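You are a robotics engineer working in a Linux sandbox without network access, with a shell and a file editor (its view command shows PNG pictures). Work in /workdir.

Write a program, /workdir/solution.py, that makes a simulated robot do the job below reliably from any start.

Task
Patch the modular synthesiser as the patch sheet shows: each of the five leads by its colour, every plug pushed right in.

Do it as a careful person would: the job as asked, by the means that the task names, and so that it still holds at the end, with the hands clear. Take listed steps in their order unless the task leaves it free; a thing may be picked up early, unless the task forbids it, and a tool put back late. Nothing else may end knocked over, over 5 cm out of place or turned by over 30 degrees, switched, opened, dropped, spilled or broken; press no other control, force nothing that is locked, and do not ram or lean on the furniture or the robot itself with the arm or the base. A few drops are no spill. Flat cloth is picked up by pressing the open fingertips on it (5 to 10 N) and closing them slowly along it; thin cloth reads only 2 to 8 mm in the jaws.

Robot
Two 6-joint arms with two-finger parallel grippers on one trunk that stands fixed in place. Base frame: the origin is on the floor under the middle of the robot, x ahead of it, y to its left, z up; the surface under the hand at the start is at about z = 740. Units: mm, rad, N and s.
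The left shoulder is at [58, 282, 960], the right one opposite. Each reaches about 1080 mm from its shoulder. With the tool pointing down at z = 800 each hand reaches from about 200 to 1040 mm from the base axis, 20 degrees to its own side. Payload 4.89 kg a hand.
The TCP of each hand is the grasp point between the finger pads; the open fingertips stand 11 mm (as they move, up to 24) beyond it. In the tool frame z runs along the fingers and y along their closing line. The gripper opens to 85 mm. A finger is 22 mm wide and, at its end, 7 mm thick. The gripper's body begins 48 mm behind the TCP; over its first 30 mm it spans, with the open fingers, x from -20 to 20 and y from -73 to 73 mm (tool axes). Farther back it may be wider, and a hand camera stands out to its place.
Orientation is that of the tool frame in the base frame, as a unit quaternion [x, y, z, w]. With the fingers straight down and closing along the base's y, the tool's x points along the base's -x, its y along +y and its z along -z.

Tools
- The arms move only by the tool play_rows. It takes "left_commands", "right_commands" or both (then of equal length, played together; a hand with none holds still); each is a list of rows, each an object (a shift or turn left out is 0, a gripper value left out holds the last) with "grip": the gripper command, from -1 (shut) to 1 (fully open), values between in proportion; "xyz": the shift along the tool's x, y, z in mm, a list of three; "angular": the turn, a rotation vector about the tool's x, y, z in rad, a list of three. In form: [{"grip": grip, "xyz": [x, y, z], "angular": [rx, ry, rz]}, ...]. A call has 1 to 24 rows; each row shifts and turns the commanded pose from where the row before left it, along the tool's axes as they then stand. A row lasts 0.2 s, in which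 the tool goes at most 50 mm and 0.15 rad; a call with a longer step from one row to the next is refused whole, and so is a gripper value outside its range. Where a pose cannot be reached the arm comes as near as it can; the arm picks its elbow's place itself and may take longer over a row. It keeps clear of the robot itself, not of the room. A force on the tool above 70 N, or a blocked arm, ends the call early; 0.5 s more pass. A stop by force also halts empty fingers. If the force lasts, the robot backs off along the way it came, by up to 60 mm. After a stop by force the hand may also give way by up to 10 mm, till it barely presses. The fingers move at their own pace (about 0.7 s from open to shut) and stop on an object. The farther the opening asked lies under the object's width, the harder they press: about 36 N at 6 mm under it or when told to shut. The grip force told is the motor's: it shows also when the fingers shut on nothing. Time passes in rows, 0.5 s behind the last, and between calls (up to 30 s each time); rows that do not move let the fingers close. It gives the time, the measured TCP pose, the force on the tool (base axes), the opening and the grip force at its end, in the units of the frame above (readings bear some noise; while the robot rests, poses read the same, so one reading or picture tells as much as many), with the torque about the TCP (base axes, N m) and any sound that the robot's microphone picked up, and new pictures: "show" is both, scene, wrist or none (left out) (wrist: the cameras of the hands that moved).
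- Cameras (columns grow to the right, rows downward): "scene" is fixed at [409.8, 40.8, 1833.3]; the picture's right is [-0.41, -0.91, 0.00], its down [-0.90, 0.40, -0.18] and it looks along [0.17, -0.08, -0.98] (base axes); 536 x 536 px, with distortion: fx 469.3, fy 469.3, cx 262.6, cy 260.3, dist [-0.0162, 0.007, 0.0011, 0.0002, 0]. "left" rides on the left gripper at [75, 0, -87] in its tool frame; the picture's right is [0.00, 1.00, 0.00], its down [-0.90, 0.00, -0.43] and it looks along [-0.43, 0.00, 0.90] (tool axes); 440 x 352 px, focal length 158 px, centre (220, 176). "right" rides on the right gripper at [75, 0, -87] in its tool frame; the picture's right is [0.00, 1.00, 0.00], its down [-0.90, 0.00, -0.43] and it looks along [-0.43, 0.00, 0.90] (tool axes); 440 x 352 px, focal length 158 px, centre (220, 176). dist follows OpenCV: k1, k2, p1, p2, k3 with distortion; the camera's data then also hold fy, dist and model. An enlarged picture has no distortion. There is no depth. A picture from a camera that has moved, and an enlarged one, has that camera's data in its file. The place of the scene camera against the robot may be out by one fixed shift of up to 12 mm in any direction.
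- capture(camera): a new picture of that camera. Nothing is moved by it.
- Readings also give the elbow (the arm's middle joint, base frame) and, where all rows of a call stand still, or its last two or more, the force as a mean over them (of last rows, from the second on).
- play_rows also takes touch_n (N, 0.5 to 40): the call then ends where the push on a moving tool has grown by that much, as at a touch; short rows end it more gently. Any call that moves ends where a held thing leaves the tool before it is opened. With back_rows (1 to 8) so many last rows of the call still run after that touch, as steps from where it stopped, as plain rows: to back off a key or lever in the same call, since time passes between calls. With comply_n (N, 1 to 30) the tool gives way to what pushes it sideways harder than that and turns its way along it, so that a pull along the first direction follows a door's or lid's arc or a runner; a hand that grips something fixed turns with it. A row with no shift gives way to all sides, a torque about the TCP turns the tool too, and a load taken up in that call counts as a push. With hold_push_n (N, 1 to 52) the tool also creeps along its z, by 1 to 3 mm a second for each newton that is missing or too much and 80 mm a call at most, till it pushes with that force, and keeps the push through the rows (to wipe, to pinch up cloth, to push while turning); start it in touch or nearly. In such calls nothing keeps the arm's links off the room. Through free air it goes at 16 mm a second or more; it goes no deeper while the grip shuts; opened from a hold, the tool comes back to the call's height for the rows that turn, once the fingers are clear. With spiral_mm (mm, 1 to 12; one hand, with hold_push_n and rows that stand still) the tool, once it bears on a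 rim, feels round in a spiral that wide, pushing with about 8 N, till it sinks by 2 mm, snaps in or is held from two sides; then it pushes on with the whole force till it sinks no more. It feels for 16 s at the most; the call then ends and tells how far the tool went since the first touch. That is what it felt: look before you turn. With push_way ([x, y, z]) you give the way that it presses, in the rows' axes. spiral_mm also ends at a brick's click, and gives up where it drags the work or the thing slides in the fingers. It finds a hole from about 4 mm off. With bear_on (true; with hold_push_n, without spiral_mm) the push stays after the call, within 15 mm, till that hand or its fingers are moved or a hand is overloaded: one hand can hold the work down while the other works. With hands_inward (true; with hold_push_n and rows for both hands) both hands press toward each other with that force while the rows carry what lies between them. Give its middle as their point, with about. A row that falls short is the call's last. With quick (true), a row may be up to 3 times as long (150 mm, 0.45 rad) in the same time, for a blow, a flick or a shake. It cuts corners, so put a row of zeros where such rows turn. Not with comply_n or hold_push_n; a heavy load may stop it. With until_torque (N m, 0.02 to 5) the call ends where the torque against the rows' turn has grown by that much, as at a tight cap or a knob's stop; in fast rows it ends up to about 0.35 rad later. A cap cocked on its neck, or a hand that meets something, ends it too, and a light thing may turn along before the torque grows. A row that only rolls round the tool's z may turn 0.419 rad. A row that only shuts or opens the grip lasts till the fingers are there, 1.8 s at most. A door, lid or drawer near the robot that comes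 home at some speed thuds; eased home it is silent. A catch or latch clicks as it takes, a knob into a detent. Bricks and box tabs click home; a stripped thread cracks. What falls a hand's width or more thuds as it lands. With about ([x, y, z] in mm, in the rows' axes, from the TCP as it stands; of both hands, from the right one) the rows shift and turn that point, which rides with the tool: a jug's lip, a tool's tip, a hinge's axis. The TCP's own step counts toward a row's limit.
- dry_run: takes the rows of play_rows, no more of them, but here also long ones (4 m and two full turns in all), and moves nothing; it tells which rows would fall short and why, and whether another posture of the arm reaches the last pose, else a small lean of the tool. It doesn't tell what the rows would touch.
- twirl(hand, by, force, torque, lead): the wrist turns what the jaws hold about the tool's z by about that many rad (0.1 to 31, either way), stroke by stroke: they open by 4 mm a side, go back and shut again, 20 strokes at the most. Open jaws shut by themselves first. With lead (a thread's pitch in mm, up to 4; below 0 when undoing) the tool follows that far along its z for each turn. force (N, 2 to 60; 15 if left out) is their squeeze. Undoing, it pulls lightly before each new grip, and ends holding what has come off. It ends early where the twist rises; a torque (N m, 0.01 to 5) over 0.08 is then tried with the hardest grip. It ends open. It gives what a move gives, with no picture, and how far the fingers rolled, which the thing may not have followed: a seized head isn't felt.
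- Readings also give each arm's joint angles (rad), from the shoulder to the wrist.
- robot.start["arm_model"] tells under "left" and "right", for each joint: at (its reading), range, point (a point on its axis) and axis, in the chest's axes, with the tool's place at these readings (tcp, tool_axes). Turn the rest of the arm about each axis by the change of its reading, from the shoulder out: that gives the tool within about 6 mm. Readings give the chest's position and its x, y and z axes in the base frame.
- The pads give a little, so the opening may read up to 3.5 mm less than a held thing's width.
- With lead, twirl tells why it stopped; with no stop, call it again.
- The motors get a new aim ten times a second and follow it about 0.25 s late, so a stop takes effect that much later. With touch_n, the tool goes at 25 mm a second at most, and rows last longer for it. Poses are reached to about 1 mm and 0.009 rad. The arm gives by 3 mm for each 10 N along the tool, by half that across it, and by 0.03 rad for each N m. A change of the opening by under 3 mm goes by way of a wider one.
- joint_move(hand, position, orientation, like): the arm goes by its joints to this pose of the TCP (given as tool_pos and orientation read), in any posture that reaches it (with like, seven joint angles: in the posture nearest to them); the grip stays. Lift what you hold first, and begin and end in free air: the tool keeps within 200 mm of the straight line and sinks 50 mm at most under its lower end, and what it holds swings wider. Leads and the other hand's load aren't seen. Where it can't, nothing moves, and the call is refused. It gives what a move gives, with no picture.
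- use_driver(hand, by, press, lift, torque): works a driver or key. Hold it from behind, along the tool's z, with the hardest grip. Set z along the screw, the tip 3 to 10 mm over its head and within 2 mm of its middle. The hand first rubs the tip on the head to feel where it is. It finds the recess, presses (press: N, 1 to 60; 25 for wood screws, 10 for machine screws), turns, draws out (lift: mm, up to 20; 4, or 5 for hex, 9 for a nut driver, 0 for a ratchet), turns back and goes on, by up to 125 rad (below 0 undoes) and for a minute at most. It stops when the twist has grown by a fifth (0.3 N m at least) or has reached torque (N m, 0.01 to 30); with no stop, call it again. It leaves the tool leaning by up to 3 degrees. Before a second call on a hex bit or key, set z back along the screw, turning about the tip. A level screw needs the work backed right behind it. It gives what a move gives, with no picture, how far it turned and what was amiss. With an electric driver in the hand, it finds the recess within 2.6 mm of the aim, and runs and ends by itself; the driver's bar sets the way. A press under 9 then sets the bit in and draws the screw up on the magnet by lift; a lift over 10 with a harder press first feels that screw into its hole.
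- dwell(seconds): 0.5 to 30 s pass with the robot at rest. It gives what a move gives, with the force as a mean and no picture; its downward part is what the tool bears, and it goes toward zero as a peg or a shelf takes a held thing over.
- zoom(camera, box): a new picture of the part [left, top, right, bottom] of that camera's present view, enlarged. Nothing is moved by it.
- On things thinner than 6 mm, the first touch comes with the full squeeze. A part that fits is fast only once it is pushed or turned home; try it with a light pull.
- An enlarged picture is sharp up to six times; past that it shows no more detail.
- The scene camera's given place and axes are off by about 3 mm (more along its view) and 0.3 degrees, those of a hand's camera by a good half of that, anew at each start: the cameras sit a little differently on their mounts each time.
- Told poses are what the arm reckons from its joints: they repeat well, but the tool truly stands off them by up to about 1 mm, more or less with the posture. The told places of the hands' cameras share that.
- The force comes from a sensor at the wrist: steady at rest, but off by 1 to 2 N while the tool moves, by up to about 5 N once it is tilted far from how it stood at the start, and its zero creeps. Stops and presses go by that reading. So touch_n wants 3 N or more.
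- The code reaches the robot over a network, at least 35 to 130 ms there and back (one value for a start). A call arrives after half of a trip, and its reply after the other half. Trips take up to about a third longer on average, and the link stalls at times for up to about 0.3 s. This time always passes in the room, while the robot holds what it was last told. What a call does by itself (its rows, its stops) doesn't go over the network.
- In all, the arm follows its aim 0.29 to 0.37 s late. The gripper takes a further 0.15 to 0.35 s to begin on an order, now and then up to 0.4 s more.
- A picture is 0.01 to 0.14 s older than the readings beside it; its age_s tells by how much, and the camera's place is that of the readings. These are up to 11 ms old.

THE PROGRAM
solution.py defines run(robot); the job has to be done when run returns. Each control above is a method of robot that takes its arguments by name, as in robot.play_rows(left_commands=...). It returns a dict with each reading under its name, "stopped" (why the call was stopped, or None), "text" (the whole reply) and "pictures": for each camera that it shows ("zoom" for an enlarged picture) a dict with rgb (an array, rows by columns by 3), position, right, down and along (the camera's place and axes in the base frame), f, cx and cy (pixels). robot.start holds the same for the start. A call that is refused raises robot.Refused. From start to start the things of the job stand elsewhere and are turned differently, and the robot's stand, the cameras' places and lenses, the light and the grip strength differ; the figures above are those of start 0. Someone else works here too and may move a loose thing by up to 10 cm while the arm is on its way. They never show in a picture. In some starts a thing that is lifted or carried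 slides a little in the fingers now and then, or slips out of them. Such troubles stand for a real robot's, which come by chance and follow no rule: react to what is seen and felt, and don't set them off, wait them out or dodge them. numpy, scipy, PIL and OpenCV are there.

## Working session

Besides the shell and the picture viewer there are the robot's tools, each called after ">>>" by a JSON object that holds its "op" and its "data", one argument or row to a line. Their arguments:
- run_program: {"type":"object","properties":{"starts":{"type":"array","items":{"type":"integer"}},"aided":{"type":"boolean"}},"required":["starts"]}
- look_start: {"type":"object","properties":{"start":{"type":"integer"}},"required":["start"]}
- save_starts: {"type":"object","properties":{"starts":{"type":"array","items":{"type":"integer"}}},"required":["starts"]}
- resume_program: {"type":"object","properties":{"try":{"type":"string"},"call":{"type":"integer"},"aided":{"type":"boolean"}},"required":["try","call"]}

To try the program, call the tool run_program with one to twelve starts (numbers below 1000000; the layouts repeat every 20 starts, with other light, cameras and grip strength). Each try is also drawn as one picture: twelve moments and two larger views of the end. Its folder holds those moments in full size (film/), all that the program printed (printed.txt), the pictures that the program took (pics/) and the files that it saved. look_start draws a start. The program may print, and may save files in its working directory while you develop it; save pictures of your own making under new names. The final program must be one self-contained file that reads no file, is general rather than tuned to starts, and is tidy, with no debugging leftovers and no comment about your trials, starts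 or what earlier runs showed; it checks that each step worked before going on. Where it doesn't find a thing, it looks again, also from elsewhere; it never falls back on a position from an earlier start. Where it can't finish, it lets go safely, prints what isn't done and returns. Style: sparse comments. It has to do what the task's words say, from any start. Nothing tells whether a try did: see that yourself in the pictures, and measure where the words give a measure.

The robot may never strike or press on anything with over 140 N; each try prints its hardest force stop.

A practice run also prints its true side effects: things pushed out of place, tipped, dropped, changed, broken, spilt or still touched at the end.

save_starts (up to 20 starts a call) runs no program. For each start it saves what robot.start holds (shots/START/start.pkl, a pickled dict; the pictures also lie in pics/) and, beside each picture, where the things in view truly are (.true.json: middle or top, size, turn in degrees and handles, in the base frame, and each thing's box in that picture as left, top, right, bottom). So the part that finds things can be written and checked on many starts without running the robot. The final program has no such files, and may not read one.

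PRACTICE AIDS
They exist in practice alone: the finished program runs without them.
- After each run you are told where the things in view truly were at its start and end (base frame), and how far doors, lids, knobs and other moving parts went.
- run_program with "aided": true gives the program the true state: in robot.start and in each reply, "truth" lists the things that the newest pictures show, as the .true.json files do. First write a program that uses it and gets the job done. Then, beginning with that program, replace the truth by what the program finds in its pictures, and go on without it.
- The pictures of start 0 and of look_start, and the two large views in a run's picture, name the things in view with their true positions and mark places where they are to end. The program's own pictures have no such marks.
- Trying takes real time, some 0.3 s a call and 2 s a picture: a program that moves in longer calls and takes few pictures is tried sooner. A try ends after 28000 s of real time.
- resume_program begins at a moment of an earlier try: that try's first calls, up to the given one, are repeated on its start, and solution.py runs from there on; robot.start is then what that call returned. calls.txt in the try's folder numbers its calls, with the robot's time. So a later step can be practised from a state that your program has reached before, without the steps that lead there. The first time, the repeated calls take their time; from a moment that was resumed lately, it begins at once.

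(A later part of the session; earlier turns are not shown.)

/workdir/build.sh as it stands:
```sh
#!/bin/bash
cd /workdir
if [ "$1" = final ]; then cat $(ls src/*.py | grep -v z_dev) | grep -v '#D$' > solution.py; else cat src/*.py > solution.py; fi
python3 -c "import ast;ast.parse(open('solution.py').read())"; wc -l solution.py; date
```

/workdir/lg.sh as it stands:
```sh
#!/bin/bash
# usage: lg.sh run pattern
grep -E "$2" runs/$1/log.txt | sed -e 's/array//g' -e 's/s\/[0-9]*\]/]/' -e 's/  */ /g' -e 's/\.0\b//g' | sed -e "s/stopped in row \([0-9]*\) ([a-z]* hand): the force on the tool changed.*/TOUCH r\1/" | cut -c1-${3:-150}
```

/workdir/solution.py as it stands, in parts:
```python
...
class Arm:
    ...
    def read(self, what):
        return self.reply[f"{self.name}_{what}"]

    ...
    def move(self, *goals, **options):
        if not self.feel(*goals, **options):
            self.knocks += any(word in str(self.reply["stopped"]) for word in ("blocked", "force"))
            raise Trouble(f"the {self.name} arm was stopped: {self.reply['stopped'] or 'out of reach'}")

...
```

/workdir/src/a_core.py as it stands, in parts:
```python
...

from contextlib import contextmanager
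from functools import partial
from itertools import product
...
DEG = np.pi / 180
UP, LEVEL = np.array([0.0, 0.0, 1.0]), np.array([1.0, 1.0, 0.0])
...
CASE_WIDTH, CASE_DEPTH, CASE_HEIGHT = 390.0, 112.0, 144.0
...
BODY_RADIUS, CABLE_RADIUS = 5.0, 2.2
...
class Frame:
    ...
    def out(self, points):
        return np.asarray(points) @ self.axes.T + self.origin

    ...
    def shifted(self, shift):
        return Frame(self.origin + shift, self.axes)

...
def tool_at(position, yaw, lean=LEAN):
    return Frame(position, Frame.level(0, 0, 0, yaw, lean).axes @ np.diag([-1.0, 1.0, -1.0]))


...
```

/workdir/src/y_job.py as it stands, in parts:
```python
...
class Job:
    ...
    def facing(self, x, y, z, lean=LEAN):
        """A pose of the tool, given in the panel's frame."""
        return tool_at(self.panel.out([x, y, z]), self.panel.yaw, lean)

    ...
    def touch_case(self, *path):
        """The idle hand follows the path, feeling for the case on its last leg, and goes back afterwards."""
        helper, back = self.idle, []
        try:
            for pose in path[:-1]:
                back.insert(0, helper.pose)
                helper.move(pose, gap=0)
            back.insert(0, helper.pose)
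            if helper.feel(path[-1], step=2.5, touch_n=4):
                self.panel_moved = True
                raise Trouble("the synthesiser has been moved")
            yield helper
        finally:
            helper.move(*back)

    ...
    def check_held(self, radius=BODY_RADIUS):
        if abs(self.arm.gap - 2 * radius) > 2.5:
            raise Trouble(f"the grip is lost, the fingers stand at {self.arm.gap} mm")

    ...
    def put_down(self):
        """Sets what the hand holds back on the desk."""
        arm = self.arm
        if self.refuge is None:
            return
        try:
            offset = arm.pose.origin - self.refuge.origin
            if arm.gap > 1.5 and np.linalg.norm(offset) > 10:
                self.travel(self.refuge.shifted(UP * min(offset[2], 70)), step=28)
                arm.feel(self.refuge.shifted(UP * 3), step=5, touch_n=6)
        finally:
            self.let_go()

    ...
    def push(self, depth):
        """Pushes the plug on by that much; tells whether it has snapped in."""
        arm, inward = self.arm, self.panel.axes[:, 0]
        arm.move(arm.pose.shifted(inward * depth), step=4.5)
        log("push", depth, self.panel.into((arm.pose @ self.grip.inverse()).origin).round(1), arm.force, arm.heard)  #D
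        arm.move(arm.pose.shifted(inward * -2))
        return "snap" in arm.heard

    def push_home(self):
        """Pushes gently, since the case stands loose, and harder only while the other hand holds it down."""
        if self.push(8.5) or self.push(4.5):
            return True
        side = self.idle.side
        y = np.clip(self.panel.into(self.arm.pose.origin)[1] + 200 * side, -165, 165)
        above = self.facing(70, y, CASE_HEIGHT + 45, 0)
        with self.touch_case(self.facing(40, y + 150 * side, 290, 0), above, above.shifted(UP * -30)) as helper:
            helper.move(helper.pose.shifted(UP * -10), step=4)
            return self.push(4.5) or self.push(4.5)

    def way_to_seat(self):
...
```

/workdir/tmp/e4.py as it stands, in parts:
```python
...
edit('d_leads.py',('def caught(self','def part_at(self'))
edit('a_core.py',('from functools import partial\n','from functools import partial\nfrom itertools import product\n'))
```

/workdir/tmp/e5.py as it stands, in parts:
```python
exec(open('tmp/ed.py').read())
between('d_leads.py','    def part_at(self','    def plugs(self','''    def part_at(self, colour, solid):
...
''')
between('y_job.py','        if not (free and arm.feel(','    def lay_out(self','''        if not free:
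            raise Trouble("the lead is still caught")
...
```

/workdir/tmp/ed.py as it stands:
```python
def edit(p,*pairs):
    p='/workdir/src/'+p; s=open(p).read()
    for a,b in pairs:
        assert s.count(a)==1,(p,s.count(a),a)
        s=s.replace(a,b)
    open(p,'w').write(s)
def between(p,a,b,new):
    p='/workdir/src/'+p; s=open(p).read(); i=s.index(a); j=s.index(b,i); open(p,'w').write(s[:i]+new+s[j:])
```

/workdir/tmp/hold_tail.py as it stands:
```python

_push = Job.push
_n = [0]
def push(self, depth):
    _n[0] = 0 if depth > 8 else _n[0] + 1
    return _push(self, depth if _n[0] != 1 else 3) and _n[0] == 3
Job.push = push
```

>>> {"op": "run_program", "data": {
  "starts": [33,54,47,45,30],
  "aided": true
}}

```text
start 33: the program ran to its end; ended at 643 s after 490 calls; force stops 0; side effects: none; picture: runs/020_start33/film.png
truly, at the start (base frame, mm): yellow patch lead middle [507.0, -144.0, 742.0]; yellow patch plug middle [621.0, -137.0, 745.0], turned 84.0 degrees; yellow patch plug middle [616.0, -175.0, 745.0], turned 84.0 degrees; green patch lead middle [501.0, 366.0, 742.0]; green patch plug middle [579.0, 449.0, 745.0], turned 127.0 degrees; green patch plug middle [602.0, 418.0, 745.0], turned 127.0 degrees; blue patch lead middle [453.0, -359.0, 742.0]; blue patch plug middle [553.0, -305.0, 745.0], turned 109.0 degrees; blue patch plug middle [566.0, -341.0, 745.0], turned 109.0 degrees; red patch lead middle [655.0, 368.0, 742.0]; red patch plug middle [761.0, 336.0, 745.0], turned 64.0 degrees; red patch plug middle [744.0, 302.0, 745.0], turned 64.0 degrees; white patch lead middle [550.0, -261.0, 742.0]; white patch plug middle [654.0, -215.0, 745.0], turned 105.0 degrees; white patch plug middle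 [663.0, -251.0, 745.0], turned 105.0 degrees; modular synthesiser middle [640.0, 82.0, 812.0], turned -91.0 degrees
truly, at the end (base frame, mm): yellow patch lead middle [479.0, 217.0, 763.0]; yellow patch plug middle [583.0, 250.0, 782.0], turned -90.0 degrees; yellow patch plug middle [582.0, 189.0, 782.0], turned -91.0 degrees; green patch lead middle [481.0, 171.0, 760.0]; green patch plug middle [581.0, 128.0, 782.0], turned 89.0 degrees; green patch plug middle [582.0, 220.0, 782.0], turned 90.0 degrees; blue patch lead middle [476.0, 84.0, 762.0]; blue patch plug middle [582.0, 159.0, 782.0], turned 89.0 degrees; blue patch plug middle [580.0, 6.0, 782.0], turned 90.0 degrees; red patch lead middle [476.0, 86.0, 772.0]; red patch plug middle [581.0, 67.0, 782.0], turned 89.0 degrees; red patch plug middle [581.0, 98.0, 782.0], turned -91.0 degrees; white patch lead middle [471.0, 11.0, 761.0]; white patch plug middle [580.0, 37.0, 782.0], turned 89.0 degrees; white patch plug middle [580.0, -24.0, 782.0], turned 89.0 degrees; red mixer knob middle [490.0, 615.0, 749.0], turned -156.0 degrees
All five leads are patched.

start 54: the program ran to its end; ended at 623 s after 503 calls; force stops 0; side effects: none; picture: runs/020_start54/film.png
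truly, at the start (base frame, mm): yellow patch lead middle [582.0, -83.0, 742.0]; yellow patch plug middle [694.0, -61.0, 745.0], turned 92.0 degrees; yellow patch plug middle [695.0, -99.0, 745.0], turned 92.0 degrees; green patch lead middle [699.0, 422.0, 742.0]; green patch plug middle [800.0, 469.0, 745.0], turned 111.0 degrees; blue patch lead middle [621.0, -320.0, 742.0]; blue patch plug middle [724.0, -272.0, 745.0], turned 106.0 degrees; blue patch plug middle [735.0, -308.0, 745.0], turned 106.0 degrees; red patch lead middle [539.0, 342.0, 742.0]; red patch plug middle [644.0, 385.0, 745.0], turned 103.0 degrees; red patch plug middle [652.0, 348.0, 745.0], turned 103.0 degrees; white patch lead middle [544.0, -239.0, 742.0]; white patch plug middle [631.0, -166.0, 745.0], turned 120.0 degrees; white patch plug middle [650.0, -199.0, 745.0], turned 120.0 degrees; modular synthesiser middle [800.0, 123.0, 812.0], turned -91.0 degrees
truly, at the end (base frame, mm): yellow patch lead middle [646.0, 263.0, 762.0]; yellow patch plug middle [750.0, 233.0, 782.0], turned 87.0 degrees; yellow patch plug middle [752.0, 294.0, 782.0], turned 88.0 degrees; green patch lead middle [649.0, 219.0, 760.0]; green patch plug middle [747.0, 172.0, 782.0], turned 87.0 degrees; green patch plug middle [751.0, 264.0, 782.0], turned 88.0 degrees; blue patch lead middle [640.0, 133.0, 763.0]; blue patch plug middle [748.0, 203.0, 782.0], turned 88.0 degrees; blue patch plug middle [742.0, 51.0, 782.0], turned 87.0 degrees; red patch lead middle [636.0, 131.0, 763.0]; red patch plug middle [744.0, 111.0, 782.0], turned -92.0 degrees; red patch plug middle [746.0, 142.0, 782.0], turned -93.0 degrees; white patch lead middle [632.0, 59.0, 763.0]; white patch plug middle [743.0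, 81.0, 782.0], turned 87.0 degrees; white patch plug middle [740.0, 20.0, 782.0], turned 87.0 degrees; red mixer knob middle [590.0, 665.0, 749.0], turned -156.0 degrees
Trying again: the right arm was stopped: out of reach.
Trying again: the left arm was stopped: stopped in row 4 (left hand): the held thing left the tool; the commanded pose is now the measured one.
All five leads are patched.

start 47: the program ran to its end; ended at 664 s after 500 calls; force stops 0; side effects: none; picture: runs/020_start47/film.png
truly, at the start (base frame, mm): yellow patch lead middle [535.0, -256.0, 742.0]; yellow patch plug middle [649.0, -247.0, 745.0], turned 85.0 degrees; yellow patch plug middle [645.0, -285.0, 745.0], turned 85.0 degrees; green patch lead middle [612.0, 375.0, 742.0]; green patch plug middle [713.0, 322.0, 745.0], turned 53.0 degrees; green patch plug middle [690.0, 292.0, 745.0], turned 53.0 degrees; blue patch lead middle [656.0, -459.0, 742.0]; blue patch plug middle [753.0, -400.0, 745.0], turned 111.0 degrees; blue patch plug middle [767.0, -436.0, 745.0], turned 111.0 degrees; red patch lead middle [646.0, 231.0, 742.0]; red patch plug middle [759.0, 225.0, 745.0], turned 77.0 degrees; white patch lead middle [574.0, -324.0, 742.0]; white patch plug middle [686.0, -348.0, 745.0], turned 68.0 degrees; white patch plug middle [672.0, -383.0, 745.0], turned 68.0 degrees; modular synthesiser middle [636.0, -15.0, 812.0], turned -91.0 degrees
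truly, at the end (base frame, mm): yellow patch lead middle [471.0, 126.0, 762.0]; yellow patch plug middle [581.0, 154.0, 782.0], turned 89.0 degrees; yellow patch plug middle [580.0, 93.0, 782.0], turned 89.0 degrees; green patch lead middle [472.0, 77.0, 759.0]; green patch plug middle [581.0, 123.0, 782.0], turned 89.0 degrees; green patch plug middle [578.0, 32.0, 782.0], turned 89.0 degrees; blue patch lead middle [476.0, -14.0, 775.0]; blue patch plug middle [575.0, -90.0, 782.0], turned -91.0 degrees; blue patch plug middle [579.0, 62.0, 782.0], turned 89.0 degrees; red patch lead middle [494.0, 29.0, 771.0]; red patch plug middle [577.0, -29.0, 782.0], turned -91.0 degrees; red patch plug middle [578.0, 1.0, 782.0], turned 87.0 degrees; white patch lead middle [470.0, -87.0, 766.0]; white patch plug middle [575.0, -120.0, 782.0], turned -90.0 degrees; white patch plug middle [576.0, -60.0, 782.0], turned 89.0 degrees; red mixer knob middle [490.0, 515.0, 749.0], turned -156.0 degrees
Trying again: the grip is lost, the fingers stand at 1.6 mm.
All five leads are patched.

start 45: the program ran to its end; ended at 725 s after 523 calls; force stops 0; side effects: none; picture: runs/020_start45/film.png
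truly, at the start (base frame, mm): yellow patch lead middle [643.0, -167.0, 744.0]; yellow patch plug middle [755.0, -147.0, 745.0], turned 90.0 degrees; yellow patch plug middle [755.0, -185.0, 745.0], turned 90.0 degrees; green patch lead middle [763.0, 480.0, 742.0]; blue patch lead middle [746.0, -270.0, 742.0]; blue patch plug middle [845.0, -212.0, 745.0], turned 107.0 degrees; blue patch plug middle [856.0, -248.0, 745.0], turned 107.0 degrees; red patch lead middle [745.0, 279.0, 742.0]; white patch lead middle [589.0, -179.0, 743.0]; white patch plug middle [692.0, -229.0, 745.0], turned 57.0 degrees; white patch plug middle [670.0, -257.0, 745.0], turned 58.0 degrees; modular synthesiser middle [745.0, 71.0, 812.0], turned -91.0 degrees
truly, at the end (base frame, mm): yellow patch lead middle [587.0, 210.0, 767.0]; yellow patch plug middle [692.0, 181.0, 782.0], turned 88.0 degrees; yellow patch plug middle [695.0, 242.0, 782.0], turned -95.0 degrees; green patch lead middle [584.0, 170.0, 760.0]; green patch plug middle [693.0, 211.0, 782.0], turned 88.0 degrees; blue patch lead middle [594.0, 79.0, 766.0]; red patch lead middle [581.0, 62.0, 761.0]; white patch lead middle [579.0, 2.0, 768.0]; white patch plug middle [685.0, -33.0, 782.0], turned -92.0 degrees; white patch plug middle [687.0, 28.0, 782.0], turned 88.0 degrees
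All five leads are patched.

start 30: the program ran to its end; ended at 643 s after 510 calls; force stops 0; side effects: none; picture: runs/020_start30/film.png
truly, at the start (base frame, mm): yellow patch lead middle [520.0, -251.0, 744.0]; yellow patch plug middle [634.0, -243.0, 745.0], turned 86.0 degrees; yellow patch plug middle [631.0, -264.0, 745.0], turned 91.0 degrees; green patch lead middle [619.0, 332.0, 742.0]; green patch plug middle [732.0, 320.0, 745.0], turned 74.0 degrees; green patch plug middle [722.0, 284.0, 745.0], turned 74.0 degrees; blue patch lead middle [625.0, -323.0, 742.0]; blue patch plug middle [733.0, -351.0, 745.0], turned 66.0 degrees; blue patch plug middle [722.0, -386.0, 745.0], turned 66.0 degrees; red patch lead middle [536.0, 239.0, 742.0]; red patch plug middle [649.0, 252.0, 745.0], turned 87.0 degrees; red patch plug middle [647.0, 214.0, 745.0], turned 87.0 degrees; white patch lead middle [604.0, -267.0, 744.0]; white patch plug middle [716.0, -267.0, 745.0], turned 84.0 degrees; white patch plug middle [715.0, -279.0, 745.0], turned 90.0 degrees; modular synthesiser middle [644.0, -17.0, 812.0], turned -84.0 degrees
truly, at the end (base frame, mm): yellow patch lead middle [467.0, 103.0, 765.0]; yellow patch plug middle [569.0, 144.0, 782.0], turned -83.0 degrees; yellow patch plug middle [575.0, 83.0, 782.0], turned -85.0 degrees; green patch lead middle [469.0, 56.0, 761.0]; green patch plug middle [572.0, 114.0, 782.0], turned 96.0 degrees; green patch plug middle [581.0, 23.0, 782.0], turned 96.0 degrees; blue patch lead middle [485.0, -38.0, 768.0]; blue patch plug middle [593.0, -99.0, 782.0], turned -84.0 degrees; blue patch plug middle [578.0, 53.0, 782.0], turned 96.0 degrees; red patch lead middle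 [478.0, -37.0, 767.0]; red patch plug middle [587.0, -38.0, 782.0], turned 95.0 degrees; red patch plug middle [584.0, -8.0, 782.0], turned -85.0 degrees; white patch lead middle [484.0, -104.0, 761.0]; white patch plug middle [590.0, -68.0, 782.0], turned 95.0 degrees; white patch plug middle [596.0, -129.0, 782.0], turned 95.0 degrees; red mixer knob middle [490.0, 515.0, 749.0], turned -156.0 degrees
All five leads are patched.
```

```bash
cd /workdir; cp -r src old/src_020; for r in 33 54 47 45 30; do ./lg.sh 020_start$r "== |TROUBLE" 60 | sed 's/^\[[0-9 ]*\] //; s/\[.*//; s/== //' | tr '\n' '|'; echo; echo; done; ./lg.sh 020_start54 "." 260 | grep -B7 -A4 "TROUBLE" | grep -v keep;  ./lg.sh 020_start47 "." 200 | grep -B5 -A3 "TROUBLE" | grep -v keep; ./lg.sh 020_start33 "\] push" | sed 's/.*\] \[ *\([-0-9.]*\) .*/\1/' | tr '\n' ' '
```

```text
begin green left True 8.4 |finish green 1|begin red left True 7.3 |finish red 5|begin yellow left False 0.3 |begin yellow left True 8.5 |finish yellow 0|begin white right True 8.5 |finish white 9|begin blue right True 8.4 |finish blue 8|

begin green left True 8.5 |finish green 1|begin red left False 3.6 |begin red left True 9 |finish red 5|begin yellow left True 2.1 |finish yellow 0|!! TROUBLE the right arm was stopped: out of reach|!! TROUBLE the left arm was stopped: stopped in ro|finish yellow 0|unplug yellow 2|begin blue right True 8.5 |finish blue 8|begin white right True 8.4 |finish white 9|

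begin green left True 8.3 |finish green 1|begin red left False 3.1 |!! TROUBLE the grip is lost, the fingers stand at |begin red right True 6.1 |finish red 6|begin white right True 8.5 |finish white 9|begin blue right True 5.3 |finish blue 8|begin yellow left False 2.5 |begin yellow left True 11.3 |finish yellow 0|

begin green left True 8.3 |finish green 1|begin red left False -6.3 |begin red left True 11.4 |finish red 5|begin blue right True 8.5 |finish blue 8|begin white right True 5.3 |finish white 9|begin yellow left False 2.6 |begin yellow left True 5.4 |finish yellow 0|

begin green left True 8.5 |finish green 1|begin red left True 7.4 |finish red 5|begin yellow left False 0.3 |begin yellow left True 5.4 |finish yellow 0|begin blue right True 5.5 |finish blue 8|begin white right False 3.6 |begin white right True 11.6 |finish white 9|

[273 354] . l 1 [728.8 292.6 803.7] -1 F [-5. -1.2 -0.2] gap 10.1 
[274 354] . l 1 [729. 292.5 803.9] -1 F [-12.5 1.1 -0.4] gap 10.1 
[274 354] push 3 [ -1.1 167. 41.5] [-12.5 1.1 -0.4] snap 
[275 355] . l 1 [728.9 292.6 803.7] -1 F [-7.5 0. -0.2] gap 10.1 
[276 359] . r 16 [ 786.3 -59.1 1025.9] -1 F [ 0.9 -1. 0.1] gap 0 
[277 361] . r 4 [812.8 65. 945. ] -1 F [ 0. 0.1 -0.2] gap 0 ['right hand out of reach, approached as far as the arm can: row 4 (row 4: joint 3 at its end (1 is at the shoulder); short by 30 mm and 0 rad)']
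[278 366] . r 20 [ 255.3 -588.1 940.9] -21 F [ 0.8 0. -0.6] gap 0 
[278 366] !! TROUBLE the right arm was stopped: out of reach
[279 367] . l 24 [728.2 292.8 859.4] -1 F [-1.6 -0.8 -2.3] gap 0 stopped in row 4 (left hand): the held thing left the tool; the commanded pose is now the measured one 
[280 368] . l 1 [730.1 292.5 838.2] -1 F [-1.2 0.3 -0.6] gap 7.9 
[281 370] . l 3 [695.6 293.1 898.8] -1 F [-1. 0. -0.5] gap 7.9 
[281 370] !! TROUBLE the left arm was stopped: stopped in row 4 (left hand): the held thing left the tool; the commanded pose is now the measured one
[281 370] == finish yellow 0
[282 372] . l 6 [ 563.1 401.7 1020.1] -1 F [ 0.1 0.2 -0.3] gap 85 
[287 374] . l 7 [ 695.6 326.1 1220.2] -1 F [-0.2 0.3 0.2] gap 85 
[113 137] . l 3 [565.5 240. 772.5] -79 F [-0.4 -1.4 -0.3] gap 10.9 {'touch_n': 6} 
[114 139] . l 8 [565.3 240.1 766.4] -79 F [-0.2 -2.2 0.5] gap 10.9 {'touch_n': 4} TOUCH r6
[114 139] touch height -0.3 rise 0
[115 140] . l 1 [565.3 240.1 766.4] -79 F [ 0.2 -1.8 0.1] gap 2.7 
[116 146] . l 22 [ 506. 239. 1189.7] -1 F [-0.5 1. -1.6] gap 1.6 
[116 146] !! TROUBLE the grip is lost, the fingers stand at 1.6 mm
[117 149] . l 13 [563.6 240. 836.4] -79 F [ 0. -2.2 0.5] gap 1.6 
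[118 152] . l 14 [567.1 240.9 770.2] -80 F [ 0.7 -2. 0.4] gap 1.6 {'touch_n': 6} 
[119 154] . l 1 [567. 240.9 770.2] -80 F [ 0.1 -2.1 1.1] gap 9.8 
-9.2 -11.6 -10.7 -16.9 -9.1 -11.5 -10.1 -17.5 -8.5 -11.5 -10.1 -16.8 -8.8 -10.4 -10. -16.4 -15.9 -17.7 -11. -19.8 -8.7 -12.1 -11.2 -17.7 -7.8 -10.3 -10. -16.2 -9.9 -12.9 -10.7 -16.4 -8.7 -10.9 -9.8 -16.5 -9.4 -12.5 -10.6 -17.4 
```

```bash
cd /workdir && cat > tmp/e6.py <<'E'
exec(open('tmp/ed.py').read())
edit('y_job.py',('''        helper, back = self.idle, []
        try:
            for pose in path[:-1]:
                back.insert(0, helper.pose)
                helper.move(pose, gap=0)
            back.insert(0, helper.pose)
''','''        helper, back = self.idle, []
        try:
            for pose in path[:-1]:
                helper.move(pose, gap=0)
                back.insert(0, pose)
'''),('helper.move(*back)','helper.move(*back, helper.rest)'),
('''        above = self.facing(70, y, CASE_HEIGHT + 45, 0)
        with self.touch_case(self.facing(40, y + 150 * side, 290, 0), above, above.shifted(UP * -30)) as helper:
            helper.move(helper.pose.shifted(UP * -10), step=4)
            return self.push(4.5) or self.push(4.5)
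''','''        path = [tool_at(self.panel.out([x, y + aside * side, CASE_HEIGHT + z]), self.panel.yaw - 60 * DEG * side)
                for x, aside, z in ((0, 100, 130), (60, 0, 45), (60, 0, 18))]
        with suppress(Trouble), self.touch_case(*path) as helper:
            helper.move(helper.pose.shifted(UP * -9), step=4)
            return self.push(4.5) or self.push(4.5)
        return False
'''),
('if abs(self.arm.gap - 2 * radius) > 2.5:','if abs(self.arm.gap - 2 * radius) > (2.5 if radius == BODY_RADIUS else 3.6):'),
('arm.gap > 1.5 and','arm.gap > 0.8 and'))
edit('a_core.py',('import contextmanager\n','import contextmanager, suppress\n'))
E
python3 tmp/e6.py; cat src/*.py tmp/hold_tail.py > solution.py
```

```text
(no output)
```

>>> {"op": "run_program", "data": {
  "starts": [74,67,23],
  "aided": true
}}

```text
start 74: the program ran to its end; ended at 659 s after 510 calls; force stops 0; side effects: none; picture: runs/021_start74/film.png
truly, at the start (base frame, mm): yellow patch lead middle [582.0, -83.0, 742.0]; yellow patch plug middle [694.0, -61.0, 745.0], turned 92.0 degrees; yellow patch plug middle [695.0, -99.0, 745.0], turned 92.0 degrees; green patch lead middle [699.0, 422.0, 742.0]; green patch plug middle [800.0, 469.0, 745.0], turned 111.0 degrees; green patch plug middle [814.0, 433.0, 745.0], turned 111.0 degrees; blue patch lead middle [621.0, -320.0, 742.0]; blue patch plug middle [724.0, -272.0, 745.0], turned 106.0 degrees; blue patch plug middle [735.0, -308.0, 745.0], turned 106.0 degrees; red patch lead middle [539.0, 342.0, 742.0]; red patch plug middle [644.0, 385.0, 745.0], turned 103.0 degrees; red patch plug middle [652.0, 348.0, 745.0], turned 103.0 degrees; white patch lead middle [544.0, -239.0, 742.0]; white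 patch plug middle [631.0, -166.0, 745.0], turned 120.0 degrees; white patch plug middle [650.0, -199.0, 745.0], turned 120.0 degrees; modular synthesiser middle [800.0, 123.0, 812.0], turned -91.0 degrees
truly, at the end (base frame, mm): yellow patch lead middle [639.0, 264.0, 768.0]; yellow patch plug middle [745.0, 231.0, 782.0], turned 88.0 degrees; yellow patch plug middle [746.0, 292.0, 782.0], turned -92.0 degrees; green patch lead middle [644.0, 215.0, 761.0]; green patch plug middle [743.0, 171.0, 782.0], turned 88.0 degrees; blue patch lead middle [637.0, 129.0, 764.0]; blue patch plug middle [744.0, 201.0, 782.0], turned 89.0 degrees; blue patch plug middle [740.0, 49.0, 782.0], turned 88.0 degrees; red patch lead middle [633.0, 125.0, 763.0]; red patch plug middle [742.0, 109.0, 782.0], turned -91.0 degrees; red patch plug middle [742.0, 140.0, 782.0], turned -92.0 degrees; white patch lead middle [631.0, 54.0, 764.0]; white patch plug middle [739.0, 18.0, 782.0], turned -91.0 degrees; white patch plug middle [741.0, 79.0, 782.0], turned -92.0 degrees; red mixer knob middle [590.0, 665.0, 749.0], turned -156.0 degrees; blue mixer knob middle [590.0, 612.0, 749.0], turned -147.0 degrees
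All five leads are patched.

start 67: the program ran to its end; ended at 697 s after 536 calls; force stops 0; side effects: none; picture: runs/021_start67/film.png
truly, at the start (base frame, mm): yellow patch lead middle [535.0, -256.0, 742.0]; yellow patch plug middle [649.0, -247.0, 745.0], turned 85.0 degrees; yellow patch plug middle [646.0, -285.0, 745.0], turned 85.0 degrees; green patch lead middle [612.0, 375.0, 742.0]; green patch plug middle [713.0, 322.0, 745.0], turned 53.0 degrees; green patch plug middle [690.0, 292.0, 745.0], turned 53.0 degrees; blue patch lead middle [656.0, -459.0, 742.0]; blue patch plug middle [754.0, -400.0, 745.0], turned 111.0 degrees; blue patch plug middle [767.0, -435.0, 745.0], turned 111.0 degrees; red patch lead middle [646.0, 231.0, 742.0]; red patch plug middle [759.0, 226.0, 745.0], turned 77.0 degrees; white patch lead middle [575.0, -324.0, 742.0]; white patch plug middle [686.0, -347.0, 745.0], turned 68.0 degrees; white patch plug middle [672.0, -383.0, 745.0], turned 68.0 degrees; modular synthesiser middle [636.0, -15.0, 812.0], turned -91.0 degrees; patch sheet middle [869.0, -151.0, 873.0], turned -86.0 degrees
truly, at the end (base frame, mm): yellow patch lead middle [475.0, 122.0, 768.0]; yellow patch plug middle [581.0, 93.0, 782.0], turned 88.0 degrees; yellow patch plug middle [583.0, 154.0, 782.0], turned -93.0 degrees; green patch lead middle [473.0, 82.0, 760.0]; green patch plug middle [582.0, 124.0, 782.0], turned 89.0 degrees; green patch plug middle [580.0, 32.0, 782.0], turned 88.0 degrees; blue patch lead middle [478.0, -14.0, 772.0]; blue patch plug middle [576.0, -90.0, 782.0], turned -91.0 degrees; blue patch plug middle [580.0, 63.0, 782.0], turned 89.0 degrees; red patch lead middle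 [469.0, -17.0, 761.0]; red patch plug middle [579.0, 2.0, 782.0], turned 88.0 degrees; red patch plug middle [578.0, -29.0, 782.0], turned 89.0 degrees; white patch lead middle [470.0, -90.0, 767.0]; white patch plug middle [576.0, -120.0, 782.0], turned -91.0 degrees; white patch plug middle [577.0, -59.0, 782.0], turned 89.0 degrees; red mixer knob middle [490.0, 515.0, 749.0], turned -156.0 degrees
All five leads are patched.

start 23: the program ran to its end; ended at 648 s after 519 calls; force stops 0; side effects: none; picture: runs/021_start23/film.png
truly, at the start (base frame, mm): yellow patch lead middle [615.0, -141.0, 742.0]; yellow patch plug middle [714.0, -133.0, 745.0], turned 109.0 degrees; yellow patch plug middle [727.0, -169.0, 745.0], turned 109.0 degrees; green patch lead middle [520.0, 536.0, 742.0]; green patch plug middle [627.0, 496.0, 745.0], turned 60.0 degrees; green patch plug middle [608.0, 463.0, 745.0], turned 60.0 degrees; blue patch lead middle [539.0, -216.0, 745.0]; blue patch plug middle [645.0, -261.0, 745.0], turned 58.0 degrees; blue patch plug middle [621.0, -292.0, 745.0], turned 56.0 degrees; red patch lead middle [507.0, 407.0, 742.0]; red patch plug middle [620.0, 399.0, 745.0], turned 76.0 degrees; red patch plug middle [611.0, 362.0, 745.0], turned 76.0 degrees; white patch lead middle [554.0, -241.0, 743.0]; white patch plug middle [637.0, -162.0, 746.0], turned 122.0 degrees; white patch plug middle [659.0, -196.0, 745.0], turned 124.0 degrees; modular synthesiser middle [632.0, 129.0, 812.0], turned -80.0 degrees
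truly, at the end (base frame, mm): yellow patch lead middle [445.0, 265.0, 763.0]; yellow patch plug middle [545.0, 284.0, 782.0], turned 101.0 degrees; yellow patch plug middle [556.0, 224.0, 782.0], turned 100.0 degrees; green patch lead middle [452.0, 188.0, 760.0]; green patch plug middle [550.0, 254.0, 782.0], turned 100.0 degrees; green patch plug middle [566.0, 164.0, 782.0], turned 100.0 degrees; blue patch lead middle [475.0, 94.0, 767.0]; blue patch plug middle [588.0, 44.0, 782.0], turned -80.0 degrees; blue patch plug middle [561.0, 194.0, 782.0], turned 100.0 degrees; red patch lead middle [469.0, 95.0, 766.0]; red patch plug middle [577.0, 104.0, 782.0], turned 100.0 degrees; red patch plug middle [572.0, 134.0, 782.0], turned -80.0 degrees; white patch lead middle [483.0, 26.0, 767.0]; white patch plug middle [593.0, 14.0, 782.0], turned -80.0 degrees; white patch plug middle [582.0, 74.0, 782.0], turned 100.0 degrees; red mixer knob middle [490.0, 665.0, 749.0], turned -156.0 degrees
All five leads are patched.
```

```bash
cd /workdir; cat > sq.sh <<'E'
#!/bin/bash
for r in "$@"; do echo -n "$r: "; ./lg.sh $r "== |TROUBLE|STOP|spiral \[|out of reach," 110 | sed 's/^\[[0-9 ]*\] //; s/\[.*//; s/== //; s/begin //; s/ left/ L/; s/ right/ R/; s/ True//; s/ False/ cable/; s/finish [a-z]* /f/' | tr '\n' '|'; echo; done
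E
chmod +x sq.sh; ./sq.sh 021_start{74,67,23}; for r in 74 67 23; do ./lg.sh 021_start$r "\] push" | sed 's/.*\] \[ *\([-0-9.]*\) .*/\1/' | tr '\n' ' '; echo; done; cp -r src old/src_021; ./build.sh
```

```text
021_start74: green L 5.5 |f1|red L cable 3.6 |red L 8.9 |f5|yellow L 2.2 |f0|blue R 8.5 |f8|white R cable 3.6 |white R 11.5 |f9|
021_start67: green L 8.3 |f1|red L cable 3.1 |red L cable 7 |red L 10.8 |f5|white R 8.5 |f9|spiral |blue R 5.3 |f8|yellow L cable 2.5 |yellow L 11.3 |f0|
021_start23: green L 8.2 |f1|red L 7.7 |f5|unplug red 6|f5|blue R 5.3 |f8|white R 8.5 |f9|yellow L 6.2 |f0|
-12.1 -15.1 -13.5 -19.9 -10.4 -11.6 -13.4 -19.4 -8.9 -13.3 -13.1 -19.8 -8.7 -12. -13.4 -19.3 -10.6 -11. -13.1 -20. -10.2 -11.9 -13.4 -20. -9.5 -13.1 -12.8 -18.8 -10.7 -11.3 -13. -19.2 -10.6 -11.2 -12.7 -18.6 -10.8 -13.7 -12.8 -19.5 
-9.1 -11.7 -10.4 -18.5 -9.1 -12.6 -11.1 -18.9 -9. -11.4 -10.1 -18.9 -9.6 -12. -10. -17.8 -9.5 -11.2 -11.4 -18.8 -17.9 -20. -13.8 -19.2 -9.9 -12. -11.1 -19.5 -9.2 -10.7 -10.7 -19.7 -8.2 -11.1 -10.9 -19.5 -8.3 -10. -10.8 -19. 
-11.8 -13.8 -11.7 -17.8 -10.5 -10.9 -12.4 -18.5 -10.2 -13. -12.3 -18. -10.1 -13.8 -12.4 -18.3 -9.9 -12.5 -12.7 -19.1 -9.2 -10. -11.7 -17.8 -10.7 -13.4 -12.3 -18.2 -9.3 -12.9 -12.6 -18.4 -11.6 -13.6 -11.7 -18. -9.5 -13. -12.8 -19.1 -9.6 -10.3 -11.8 -18.6 
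1305 solution.py
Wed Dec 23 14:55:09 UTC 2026
```

>>> {"op": "run_program", "data": {
  "starts": [101,202,304,406,512,615,717,818]
}}

```text
start 101: the program ran to its end; ended at 530 s after 468 calls; force stops 0; side effects: none; picture: runs/022_start101/film.png
truly, at the start (base frame, mm): yellow patch lead middle [639.0, -124.0, 742.0]; yellow patch plug middle [750.0, -99.0, 745.0], turned 93.0 degrees; yellow patch plug middle [752.0, -137.0, 745.0], turned 93.0 degrees; green patch lead middle [624.0, 490.0, 742.0]; green patch plug middle [734.0, 516.0, 745.0], turned 94.0 degrees; green patch plug middle [737.0, 478.0, 745.0], turned 94.0 degrees; blue patch lead middle [725.0, -237.0, 746.0]; blue patch plug middle [840.0, -262.0, 745.0], turned 67.0 degrees; blue patch plug middle [816.0, -304.0, 745.0], turned 68.0 degrees; red patch lead middle [580.0, 430.0, 742.0]; red patch plug middle [690.0, 401.0, 745.0], turned 65.0 degrees; red patch plug middle [674.0, 366.0, 745.0], turned 65.0 degrees; white patch lead middle [751.0, -208.0, 744.0]; white patch plug middle [842.0, -139.0, 745.0], turned 119.0 degrees; white patch plug middle [857.0, -173.0, 745.0], turned 118.0 degrees; modular synthesiser middle [774.0, 133.0, 812.0], turned -83.0 degrees
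truly, at the end (base frame, mm): yellow patch lead middle [590.0, 245.0, 762.0]; yellow patch plug middle [695.0, 292.0, 782.0], turned 97.0 degrees; yellow patch plug middle [702.0, 232.0, 782.0], turned 97.0 degrees; green patch lead middle [597.0, 202.0, 760.0]; green patch plug middle [698.0, 262.0, 782.0], turned 97.0 degrees; green patch plug middle [709.0, 171.0, 782.0], turned 97.0 degrees; blue patch lead middle [612.0, 109.0, 765.0]; blue patch plug middle [723.0, 50.0, 782.0], turned -83.0 degrees; blue patch plug middle [706.0, 201.0, 782.0], turned 96.0 degrees; red patch lead middle [610.0, 107.0, 760.0]; red patch plug middle [716.0, 111.0, 782.0], turned 97.0 degrees; red patch plug middle [712.0, 141.0, 782.0], turned 97.0 degrees; white patch lead middle [615.0, 42.0, 761.0]; white patch plug middle [720.0, 80.0, 782.0], turned 96.0 degrees; white patch plug middle [727.0, 20.0, 782.0], turned 96.0 degrees
All five leads are patched.

start 202: the program ran to its end; ended at 473 s after 371 calls; force stops 0; side effects: none; picture: runs/022_start202/film.png
truly, at the start (base frame, mm): yellow patch lead middle [509.0, -189.0, 742.0]; yellow patch plug middle [623.0, -198.0, 745.0], turned 76.0 degrees; yellow patch plug middle [613.0, -235.0, 745.0], turned 76.0 degrees; green patch lead middle [720.0, 318.0, 742.0]; green patch plug middle [821.0, 347.0, 745.0], turned 113.0 degrees; green patch plug middle [836.0, 312.0, 745.0], turned 113.0 degrees; blue patch lead middle [733.0, -371.0, 742.0]; red patch lead middle [606.0, 237.0, 742.0]; red patch plug middle [703.0, 297.0, 745.0], turned 111.0 degrees; red patch plug middle [717.0, 262.0, 745.0], turned 112.0 degrees; white patch lead middle [725.0, -292.0, 742.0]; white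 fader cap middle [650.0, 512.0, 747.0], turned -86.0 degrees; modular synthesiser middle [732.0, 30.0, 812.0], turned -88.0 degrees; red mixer knob middle [595.0, 512.0, 749.0], turned -112.0 degrees; blue mixer knob middle [540.0, 512.0, 749.0], turned -147.0 degrees; blue mixer knob middle [650.0, 565.0, 749.0], turned -50.0 degrees
truly, at the end (base frame, mm): yellow patch lead middle [561.0, 168.0, 785.0]; yellow patch plug middle [670.0, 136.0, 782.0], turned 91.0 degrees; yellow patch plug middle [668.0, 196.0, 782.0], turned 91.0 degrees; green patch lead middle [583.0, 146.0, 778.0]; green patch plug middle [672.0, 74.0, 782.0], turned 92.0 degrees; green patch plug middle [669.0, 166.0, 782.0], turned 91.0 degrees; blue patch lead middle [569.0, 27.0, 760.0]; blue patch plug middle [670.0, 105.0, 782.0], turned 92.0 degrees; blue patch plug middle [675.0, -47.0, 782.0], turned 91.0 degrees; red patch lead middle [568.0, 20.0, 763.0]; red patch plug middle [673.0, 44.0, 782.0], turned -89.0 degrees; red patch plug middle [673.0, 13.0, 782.0], turned -88.0 degrees; white patch lead middle [570.0, -52.0, 762.0]; white patch plug middle [676.0, -78.0, 782.0], turned 91.0 degrees; white patch plug middle [674.0, -17.0, 782.0], turned 92.0 degrees; red mixer knob middle [540.0, 565.0, 749.0], turned -156.0 degrees
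All five leads are patched.

start 304: the program ran to its end; ended at 421 s after 398 calls; force stops 0; side effects: none; picture: runs/022_start304/film.png
truly, at the start (base frame, mm): yellow patch lead middle [610.0, -187.0, 743.0]; yellow patch plug middle [716.0, -151.0, 745.0], turned 100.0 degrees; yellow patch plug middle [723.0, -176.0, 745.0], turned 101.0 degrees; green patch lead middle [668.0, 463.0, 742.0]; green patch plug middle [772.0, 418.0, 745.0], turned 57.0 degrees; green patch plug middle [751.0, 386.0, 745.0], turned 57.0 degrees; blue patch lead middle [571.0, -339.0, 742.0]; blue patch plug middle [683.0, -318.0, 745.0], turned 91.0 degrees; blue patch plug middle [684.0, -356.0, 745.0], turned 91.0 degrees; red patch lead middle [482.0, 348.0, 742.0]; red patch plug middle [595.0, 357.0, 745.0], turned 85.0 degrees; red patch plug middle [592.0, 320.0, 745.0], turned 85.0 degrees; white patch lead middle [640.0, -223.0, 744.0]; white patch plug middle [757.0, -246.0, 745.0], turned 72.0 degrees; white patch plug middle [727.0, -294.0, 745.0], turned 63.0 degrees; modular synthesiser middle [717.0, 83.0, 812.0], turned -79.0 degrees
truly, at the end (base frame, mm): yellow patch lead middle [526.0, 185.0, 765.0]; yellow patch plug middle [638.0, 176.0, 782.0], turned -79.0 degrees; yellow patch plug middle [627.0, 236.0, 782.0], turned -79.0 degrees; green patch lead middle [536.0, 139.0, 760.0]; green patch plug middle [633.0, 206.0, 782.0], turned 101.0 degrees; green patch plug middle [650.0, 117.0, 782.0], turned 101.0 degrees; blue patch lead middle [555.0, 54.0, 763.0]; blue patch plug middle [644.0, 147.0, 782.0], turned 101.0 degrees; blue patch plug middle [672.0, -3.0, 782.0], turned 100.0 degrees; red patch lead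 middle [553.0, 43.0, 760.0]; red patch plug middle [655.0, 87.0, 782.0], turned 101.0 degrees; red patch plug middle [661.0, 57.0, 782.0], turned 101.0 degrees; white patch lead middle [564.0, -21.0, 764.0]; white patch plug middle [667.0, 27.0, 782.0], turned 101.0 degrees; white patch plug middle [678.0, -33.0, 782.0], turned 100.0 degrees; red mixer knob middle [540.0, 615.0, 749.0], turned -156.0 degrees
All five leads are patched.

start 406: the program ran to its end; ended at 405 s after 358 calls; force stops 0; side effects: none; picture: runs/022_start406/film.png
truly, at the start (base frame, mm): yellow patch lead middle [609.0, -226.0, 742.0]; yellow patch plug middle [720.0, -205.0, 745.0], turned 94.0 degrees; yellow patch plug middle [723.0, -243.0, 745.0], turned 94.0 degrees; green patch lead middle [443.0, 398.0, 742.0]; green patch plug middle [554.0, 373.0, 745.0], turned 67.0 degrees; green patch plug middle [539.0, 337.0, 745.0], turned 67.0 degrees; blue patch lead middle [573.0, -442.0, 742.0]; blue patch plug middle [672.0, -386.0, 745.0], turned 110.0 degrees; blue patch plug middle [685.0, -422.0, 745.0], turned 110.0 degrees; red patch lead middle [583.0, 297.0, 742.0]; red patch plug middle [698.0, 297.0, 745.0], turned 78.0 degrees; red patch plug middle [690.0, 260.0, 745.0], turned 78.0 degrees; white patch lead middle [432.0, -293.0, 742.0]; white patch plug middle [539.0, -255.0, 745.0], turned 100.0 degrees; white patch plug middle [546.0, -292.0, 745.0], turned 100.0 degrees; modular synthesiser middle [646.0, 24.0, 812.0], turned -87.0 degrees
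truly, at the end (base frame, mm): yellow patch lead middle [472.0, 151.0, 767.0]; yellow patch plug middle [581.0, 128.0, 782.0], turned -88.0 degrees; yellow patch plug middle [577.0, 189.0, 782.0], turned 93.0 degrees; green patch lead middle [477.0, 111.0, 766.0]; green patch plug middle [584.0, 67.0, 782.0], turned 93.0 degrees; green patch plug middle [579.0, 158.0, 782.0], turned -88.0 degrees; blue patch lead middle [479.0, 16.0, 773.0]; blue patch plug middle [582.0, 97.0, 782.0], turned 93.0 degrees; blue patch plug middle [590.0, -55.0, 782.0], turned 93.0 degrees; red patch lead middle [479.0, 9.0, 766.0]; red patch plug middle [587.0, 6.0, 782.0], turned 93.0 degrees; red patch plug middle [586.0, 36.0, 782.0], turned -87.0 degrees; white patch lead middle [484.0, -60.0, 766.0]; white patch plug middle [592.0, -85.0, 782.0], turned -86.0 degrees; white patch plug middle [589.0, -25.0, 782.0], turned 93.0 degrees; red mixer knob middle [490.0, 565.0, 749.0], turned -156.0 degrees
All five leads are patched.

start 512: the program ran to its end; ended at 443 s after 362 calls; force stops 0; side effects: none; picture: runs/022_start512/film.png
truly, at the start (base frame, mm): yellow patch lead middle [497.0, -68.0, 742.0]; yellow patch plug middle [608.0, -93.0, 745.0], turned 67.0 degrees; yellow patch plug middle [593.0, -128.0, 745.0], turned 67.0 degrees; green patch lead middle [509.0, 460.0, 742.0]; green patch plug middle [623.0, 453.0, 745.0], turned 77.0 degrees; green patch plug middle [614.0, 416.0, 745.0], turned 77.0 degrees; blue patch lead middle [597.0, -281.0, 742.0]; blue patch plug middle [706.0, -316.0, 745.0], turned 63.0 degrees; blue patch plug middle [688.0, -350.0, 745.0], turned 63.0 degrees; red patch lead middle [714.0, 351.0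, 742.0]; white patch lead middle [749.0, -180.0, 742.0]; modular synthesiser middle [724.0, 80.0, 812.0], turned -90.0 degrees
truly, at the end (base frame, mm): yellow patch lead middle [559.0, 214.0, 763.0]; yellow patch plug middle [664.0, 187.0, 782.0], turned 90.0 degrees; yellow patch plug middle [664.0, 247.0, 782.0], turned 90.0 degrees; green patch lead middle [556.0, 171.0, 760.0]; green patch plug middle [664.0, 217.0, 782.0], turned 90.0 degrees; green patch plug middle [664.0, 126.0, 782.0], turned 90.0 degrees; blue patch lead middle [564.0, 76.0, 770.0]; blue patch plug middle [664.0, 4.0, 782.0], turned -90.0 degrees; blue patch plug middle [664.0, 156.0, 782.0], turned 90.0 degrees; red patch lead middle [558.0, 75.0, 759.0]; red patch plug middle [664.0, 65.0, 782.0], turned 90.0 degrees; red patch plug middle [664.0, 95.0, 782.0], turned 90.0 degrees; white patch lead middle [558.0, 7.0, 768.0]; white patch plug middle [664.0, -27.0, 782.0], turned -90.0 degrees; red mixer knob middle [540.0, 615.0, 749.0], turned -156.0 degrees; blue mixer knob middle [540.0, 562.0, 749.0], turned -147.0 degrees
All five leads are patched.

start 615: the program ran to its end; ended at 463 s after 421 calls; force stops 0; side effects: none; picture: runs/022_start615/film.png
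truly, at the start (base frame, mm): yellow patch lead middle [514.0, -284.0, 742.0]; yellow patch plug middle [623.0, -252.0, 745.0], turned 97.0 degrees; yellow patch plug middle [628.0, -290.0, 745.0], turned 97.0 degrees; green patch lead middle [539.0, 357.0, 742.0]; green patch plug middle [653.0, 353.0, 745.0], turned 78.0 degrees; green patch plug middle [645.0, 315.0, 745.0], turned 78.0 degrees; blue patch lead middle [647.0, -388.0, 742.0]; blue patch plug middle [760.0, -401.0, 745.0], turned 93.0 degrees; red patch lead middle [552.0, 206.0, 742.0]; red patch plug middle [659.0, 245.0, 745.0], turned 100.0 degrees; red patch plug middle [666.0, 208.0, 745.0], turned 100.0 degrees; white patch lead middle [459.0, -388.0, 742.0]; white patch plug middle [547.0, -316.0, 745.0], turned 120.0 degrees; white patch plug middle [566.0, -349.0, 745.0], turned 120.0 degrees; modular synthesiser middle [694.0, -30.0, 812.0], turned -90.0 degrees
truly, at the end (base frame, mm): yellow patch lead middle [525.0, 103.0, 762.0]; yellow patch plug middle [635.0, 137.0, 782.0], turned 90.0 degrees; yellow patch plug middle [634.0, 76.0, 782.0], turned 90.0 degrees; green patch lead middle [526.0, 61.0, 760.0]; green patch plug middle [635.0, 107.0, 782.0], turned 90.0 degrees; green patch plug middle [634.0, 15.0, 782.0], turned 90.0 degrees; blue patch lead middle [529.0, -29.0, 764.0]; blue patch plug middle [634.0, 46.0, 782.0], turned 90.0 degrees; blue patch plug middle [635.0, -107.0, 782.0], turned 90.0 degrees; red patch lead middle [525.0, -37.0, 761.0]; red patch plug middle [634.0, -15.0, 782.0], turned 90.0 degrees; red patch plug middle [634.0, -46.0, 782.0], turned 90.0 degrees; white patch lead middle [527.0, -107.0, 769.0]; white patch plug middle [634.0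, -137.0, 782.0], turned -91.0 degrees; white patch plug middle [634.0, -76.0, 782.0], turned 90.0 degrees; red mixer knob middle [490.0, 515.0, 749.0], turned -156.0 degrees
All five leads are patched.

start 717: the program ran to its end; ended at 437 s after 359 calls; force stops 0; side effects: none; picture: runs/022_start717/film.png
truly, at the start (base frame, mm): yellow patch lead middle [759.0, -284.0, 742.0]; green patch lead middle [779.0, 368.0, 742.0]; green patch plug middle [890.0, 343.0, 745.0], turned 68.0 degrees; green patch plug middle [876.0, 308.0, 745.0], turned 68.0 degrees; blue patch lead middle [611.0, -446.0, 742.0]; blue patch plug middle [722.0, -418.0, 745.0], turned 95.0 degrees; blue patch plug middle [725.0, -456.0, 745.0], turned 95.0 degrees; red patch lead middle [594.0, 212.0, 742.0]; red patch plug middle [701.0, 252.0, 745.0], turned 101.0 degrees; red patch plug middle [708.0, 214.0, 745.0], turned 101.0 degrees; white patch lead middle [692.0, -346.0, 742.0]
truly, at the end (base frame, mm): yellow patch lead middle [595.0, 133.0, 763.0]; yellow patch plug middle [697.0, 89.0, 782.0], turned 86.0 degrees; yellow patch plug middle [701.0, 150.0, 782.0], turned 86.0 degrees; green patch lead middle [588.0, 79.0, 759.0]; green patch plug middle [699.0, 120.0, 782.0], turned 86.0 degrees; green patch plug middle [693.0, 28.0, 782.0], turned 86.0 degrees; blue patch lead middle [584.0, -9.0, 770.0]; blue patch plug middle [695.0, 59.0, 782.0], turned 86.0 degrees; blue patch plug middle [685.0, -93.0, 782.0], turned 86.0 degrees; red patch lead middle [583.0, -16.0, 764.0]; red patch plug middle [689.0, -33.0, 782.0], turned 86.0 degrees; red patch plug middle [691.0, -2.0, 782.0], turned -97.0 degrees; white patch lead middle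 [579.0, -86.0, 767.0]; white patch plug middle [683.0, -124.0, 782.0], turned -92.0 degrees; white patch plug middle [687.0, -63.0, 782.0], turned 86.0 degrees
All five leads are patched.

start 818: the program ran to its end; ended at 576 s after 502 calls; force stops 0; side effects: none; picture: runs/022_start818/film.png
truly, at the start (base frame, mm): yellow patch lead middle [580.0, -177.0, 742.0]; yellow patch plug middle [694.0, -188.0, 745.0], turned 75.0 degrees; yellow patch plug middle [684.0, -225.0, 745.0], turned 75.0 degrees; green patch lead middle [537.0, 388.0, 742.0]; green patch plug middle [647.0, 360.0, 745.0], turned 66.0 degrees; green patch plug middle [632.0, 325.0, 745.0], turned 66.0 degrees; blue patch lead middle [721.0, -334.0, 742.0]; blue patch plug middle [835.0, -326.0, 745.0], turned 84.0 degrees; blue patch plug middle [831.0, -364.0, 745.0], turned 84.0 degrees; red patch lead middle [625.0, 279.0, 742.0]; red patch plug middle [735.0, 305.0, 745.0], turned 93.0 degrees; red patch plug middle [738.0, 268.0, 745.0], turned 93.0 degrees; white patch lead middle [712.0, -217.0, 744.0]; white patch plug middle [825.0, -226.0, 745.0], turned 76.0 degrees; white patch plug middle [815.0, -263.0, 745.0], turned 76.0 degrees; modular synthesiser middle [744.0, 38.0, 812.0], turned -92.0 degrees
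truly, at the end (base frame, mm): yellow patch lead middle [583.0, 182.0, 766.0]; yellow patch plug middle [691.0, 208.0, 782.0], turned 88.0 degrees; yellow patch plug middle [688.0, 147.0, 782.0], turned -92.0 degrees; green patch lead middle [583.0, 137.0, 766.0]; green patch plug middle [686.0, 86.0, 782.0], turned 88.0 degrees; green patch plug middle [690.0, 178.0, 782.0], turned -93.0 degrees; blue patch lead middle [582.0, 38.0, 774.0]; blue patch plug middle [682.0, -36.0, 782.0], turned -91.0 degrees; blue patch plug middle [687.0, 117.0, 782.0], turned 88.0 degrees; red patch lead middle [576.0, 38.0, 763.0]; red patch plug middle [684.0, 25.0, 782.0], turned -92.0 degrees; red patch plug middle [685.0, 56.0, 782.0], turned -92.0 degrees; white patch lead middle [578.0, -29.0, 768.0]; white patch plug middle [681.0, -66.0, 782.0], turned -91.0 degrees; white patch plug middle [683.0, -5.0, 782.0], turned 88.0 degrees
All five leads are patched.
```

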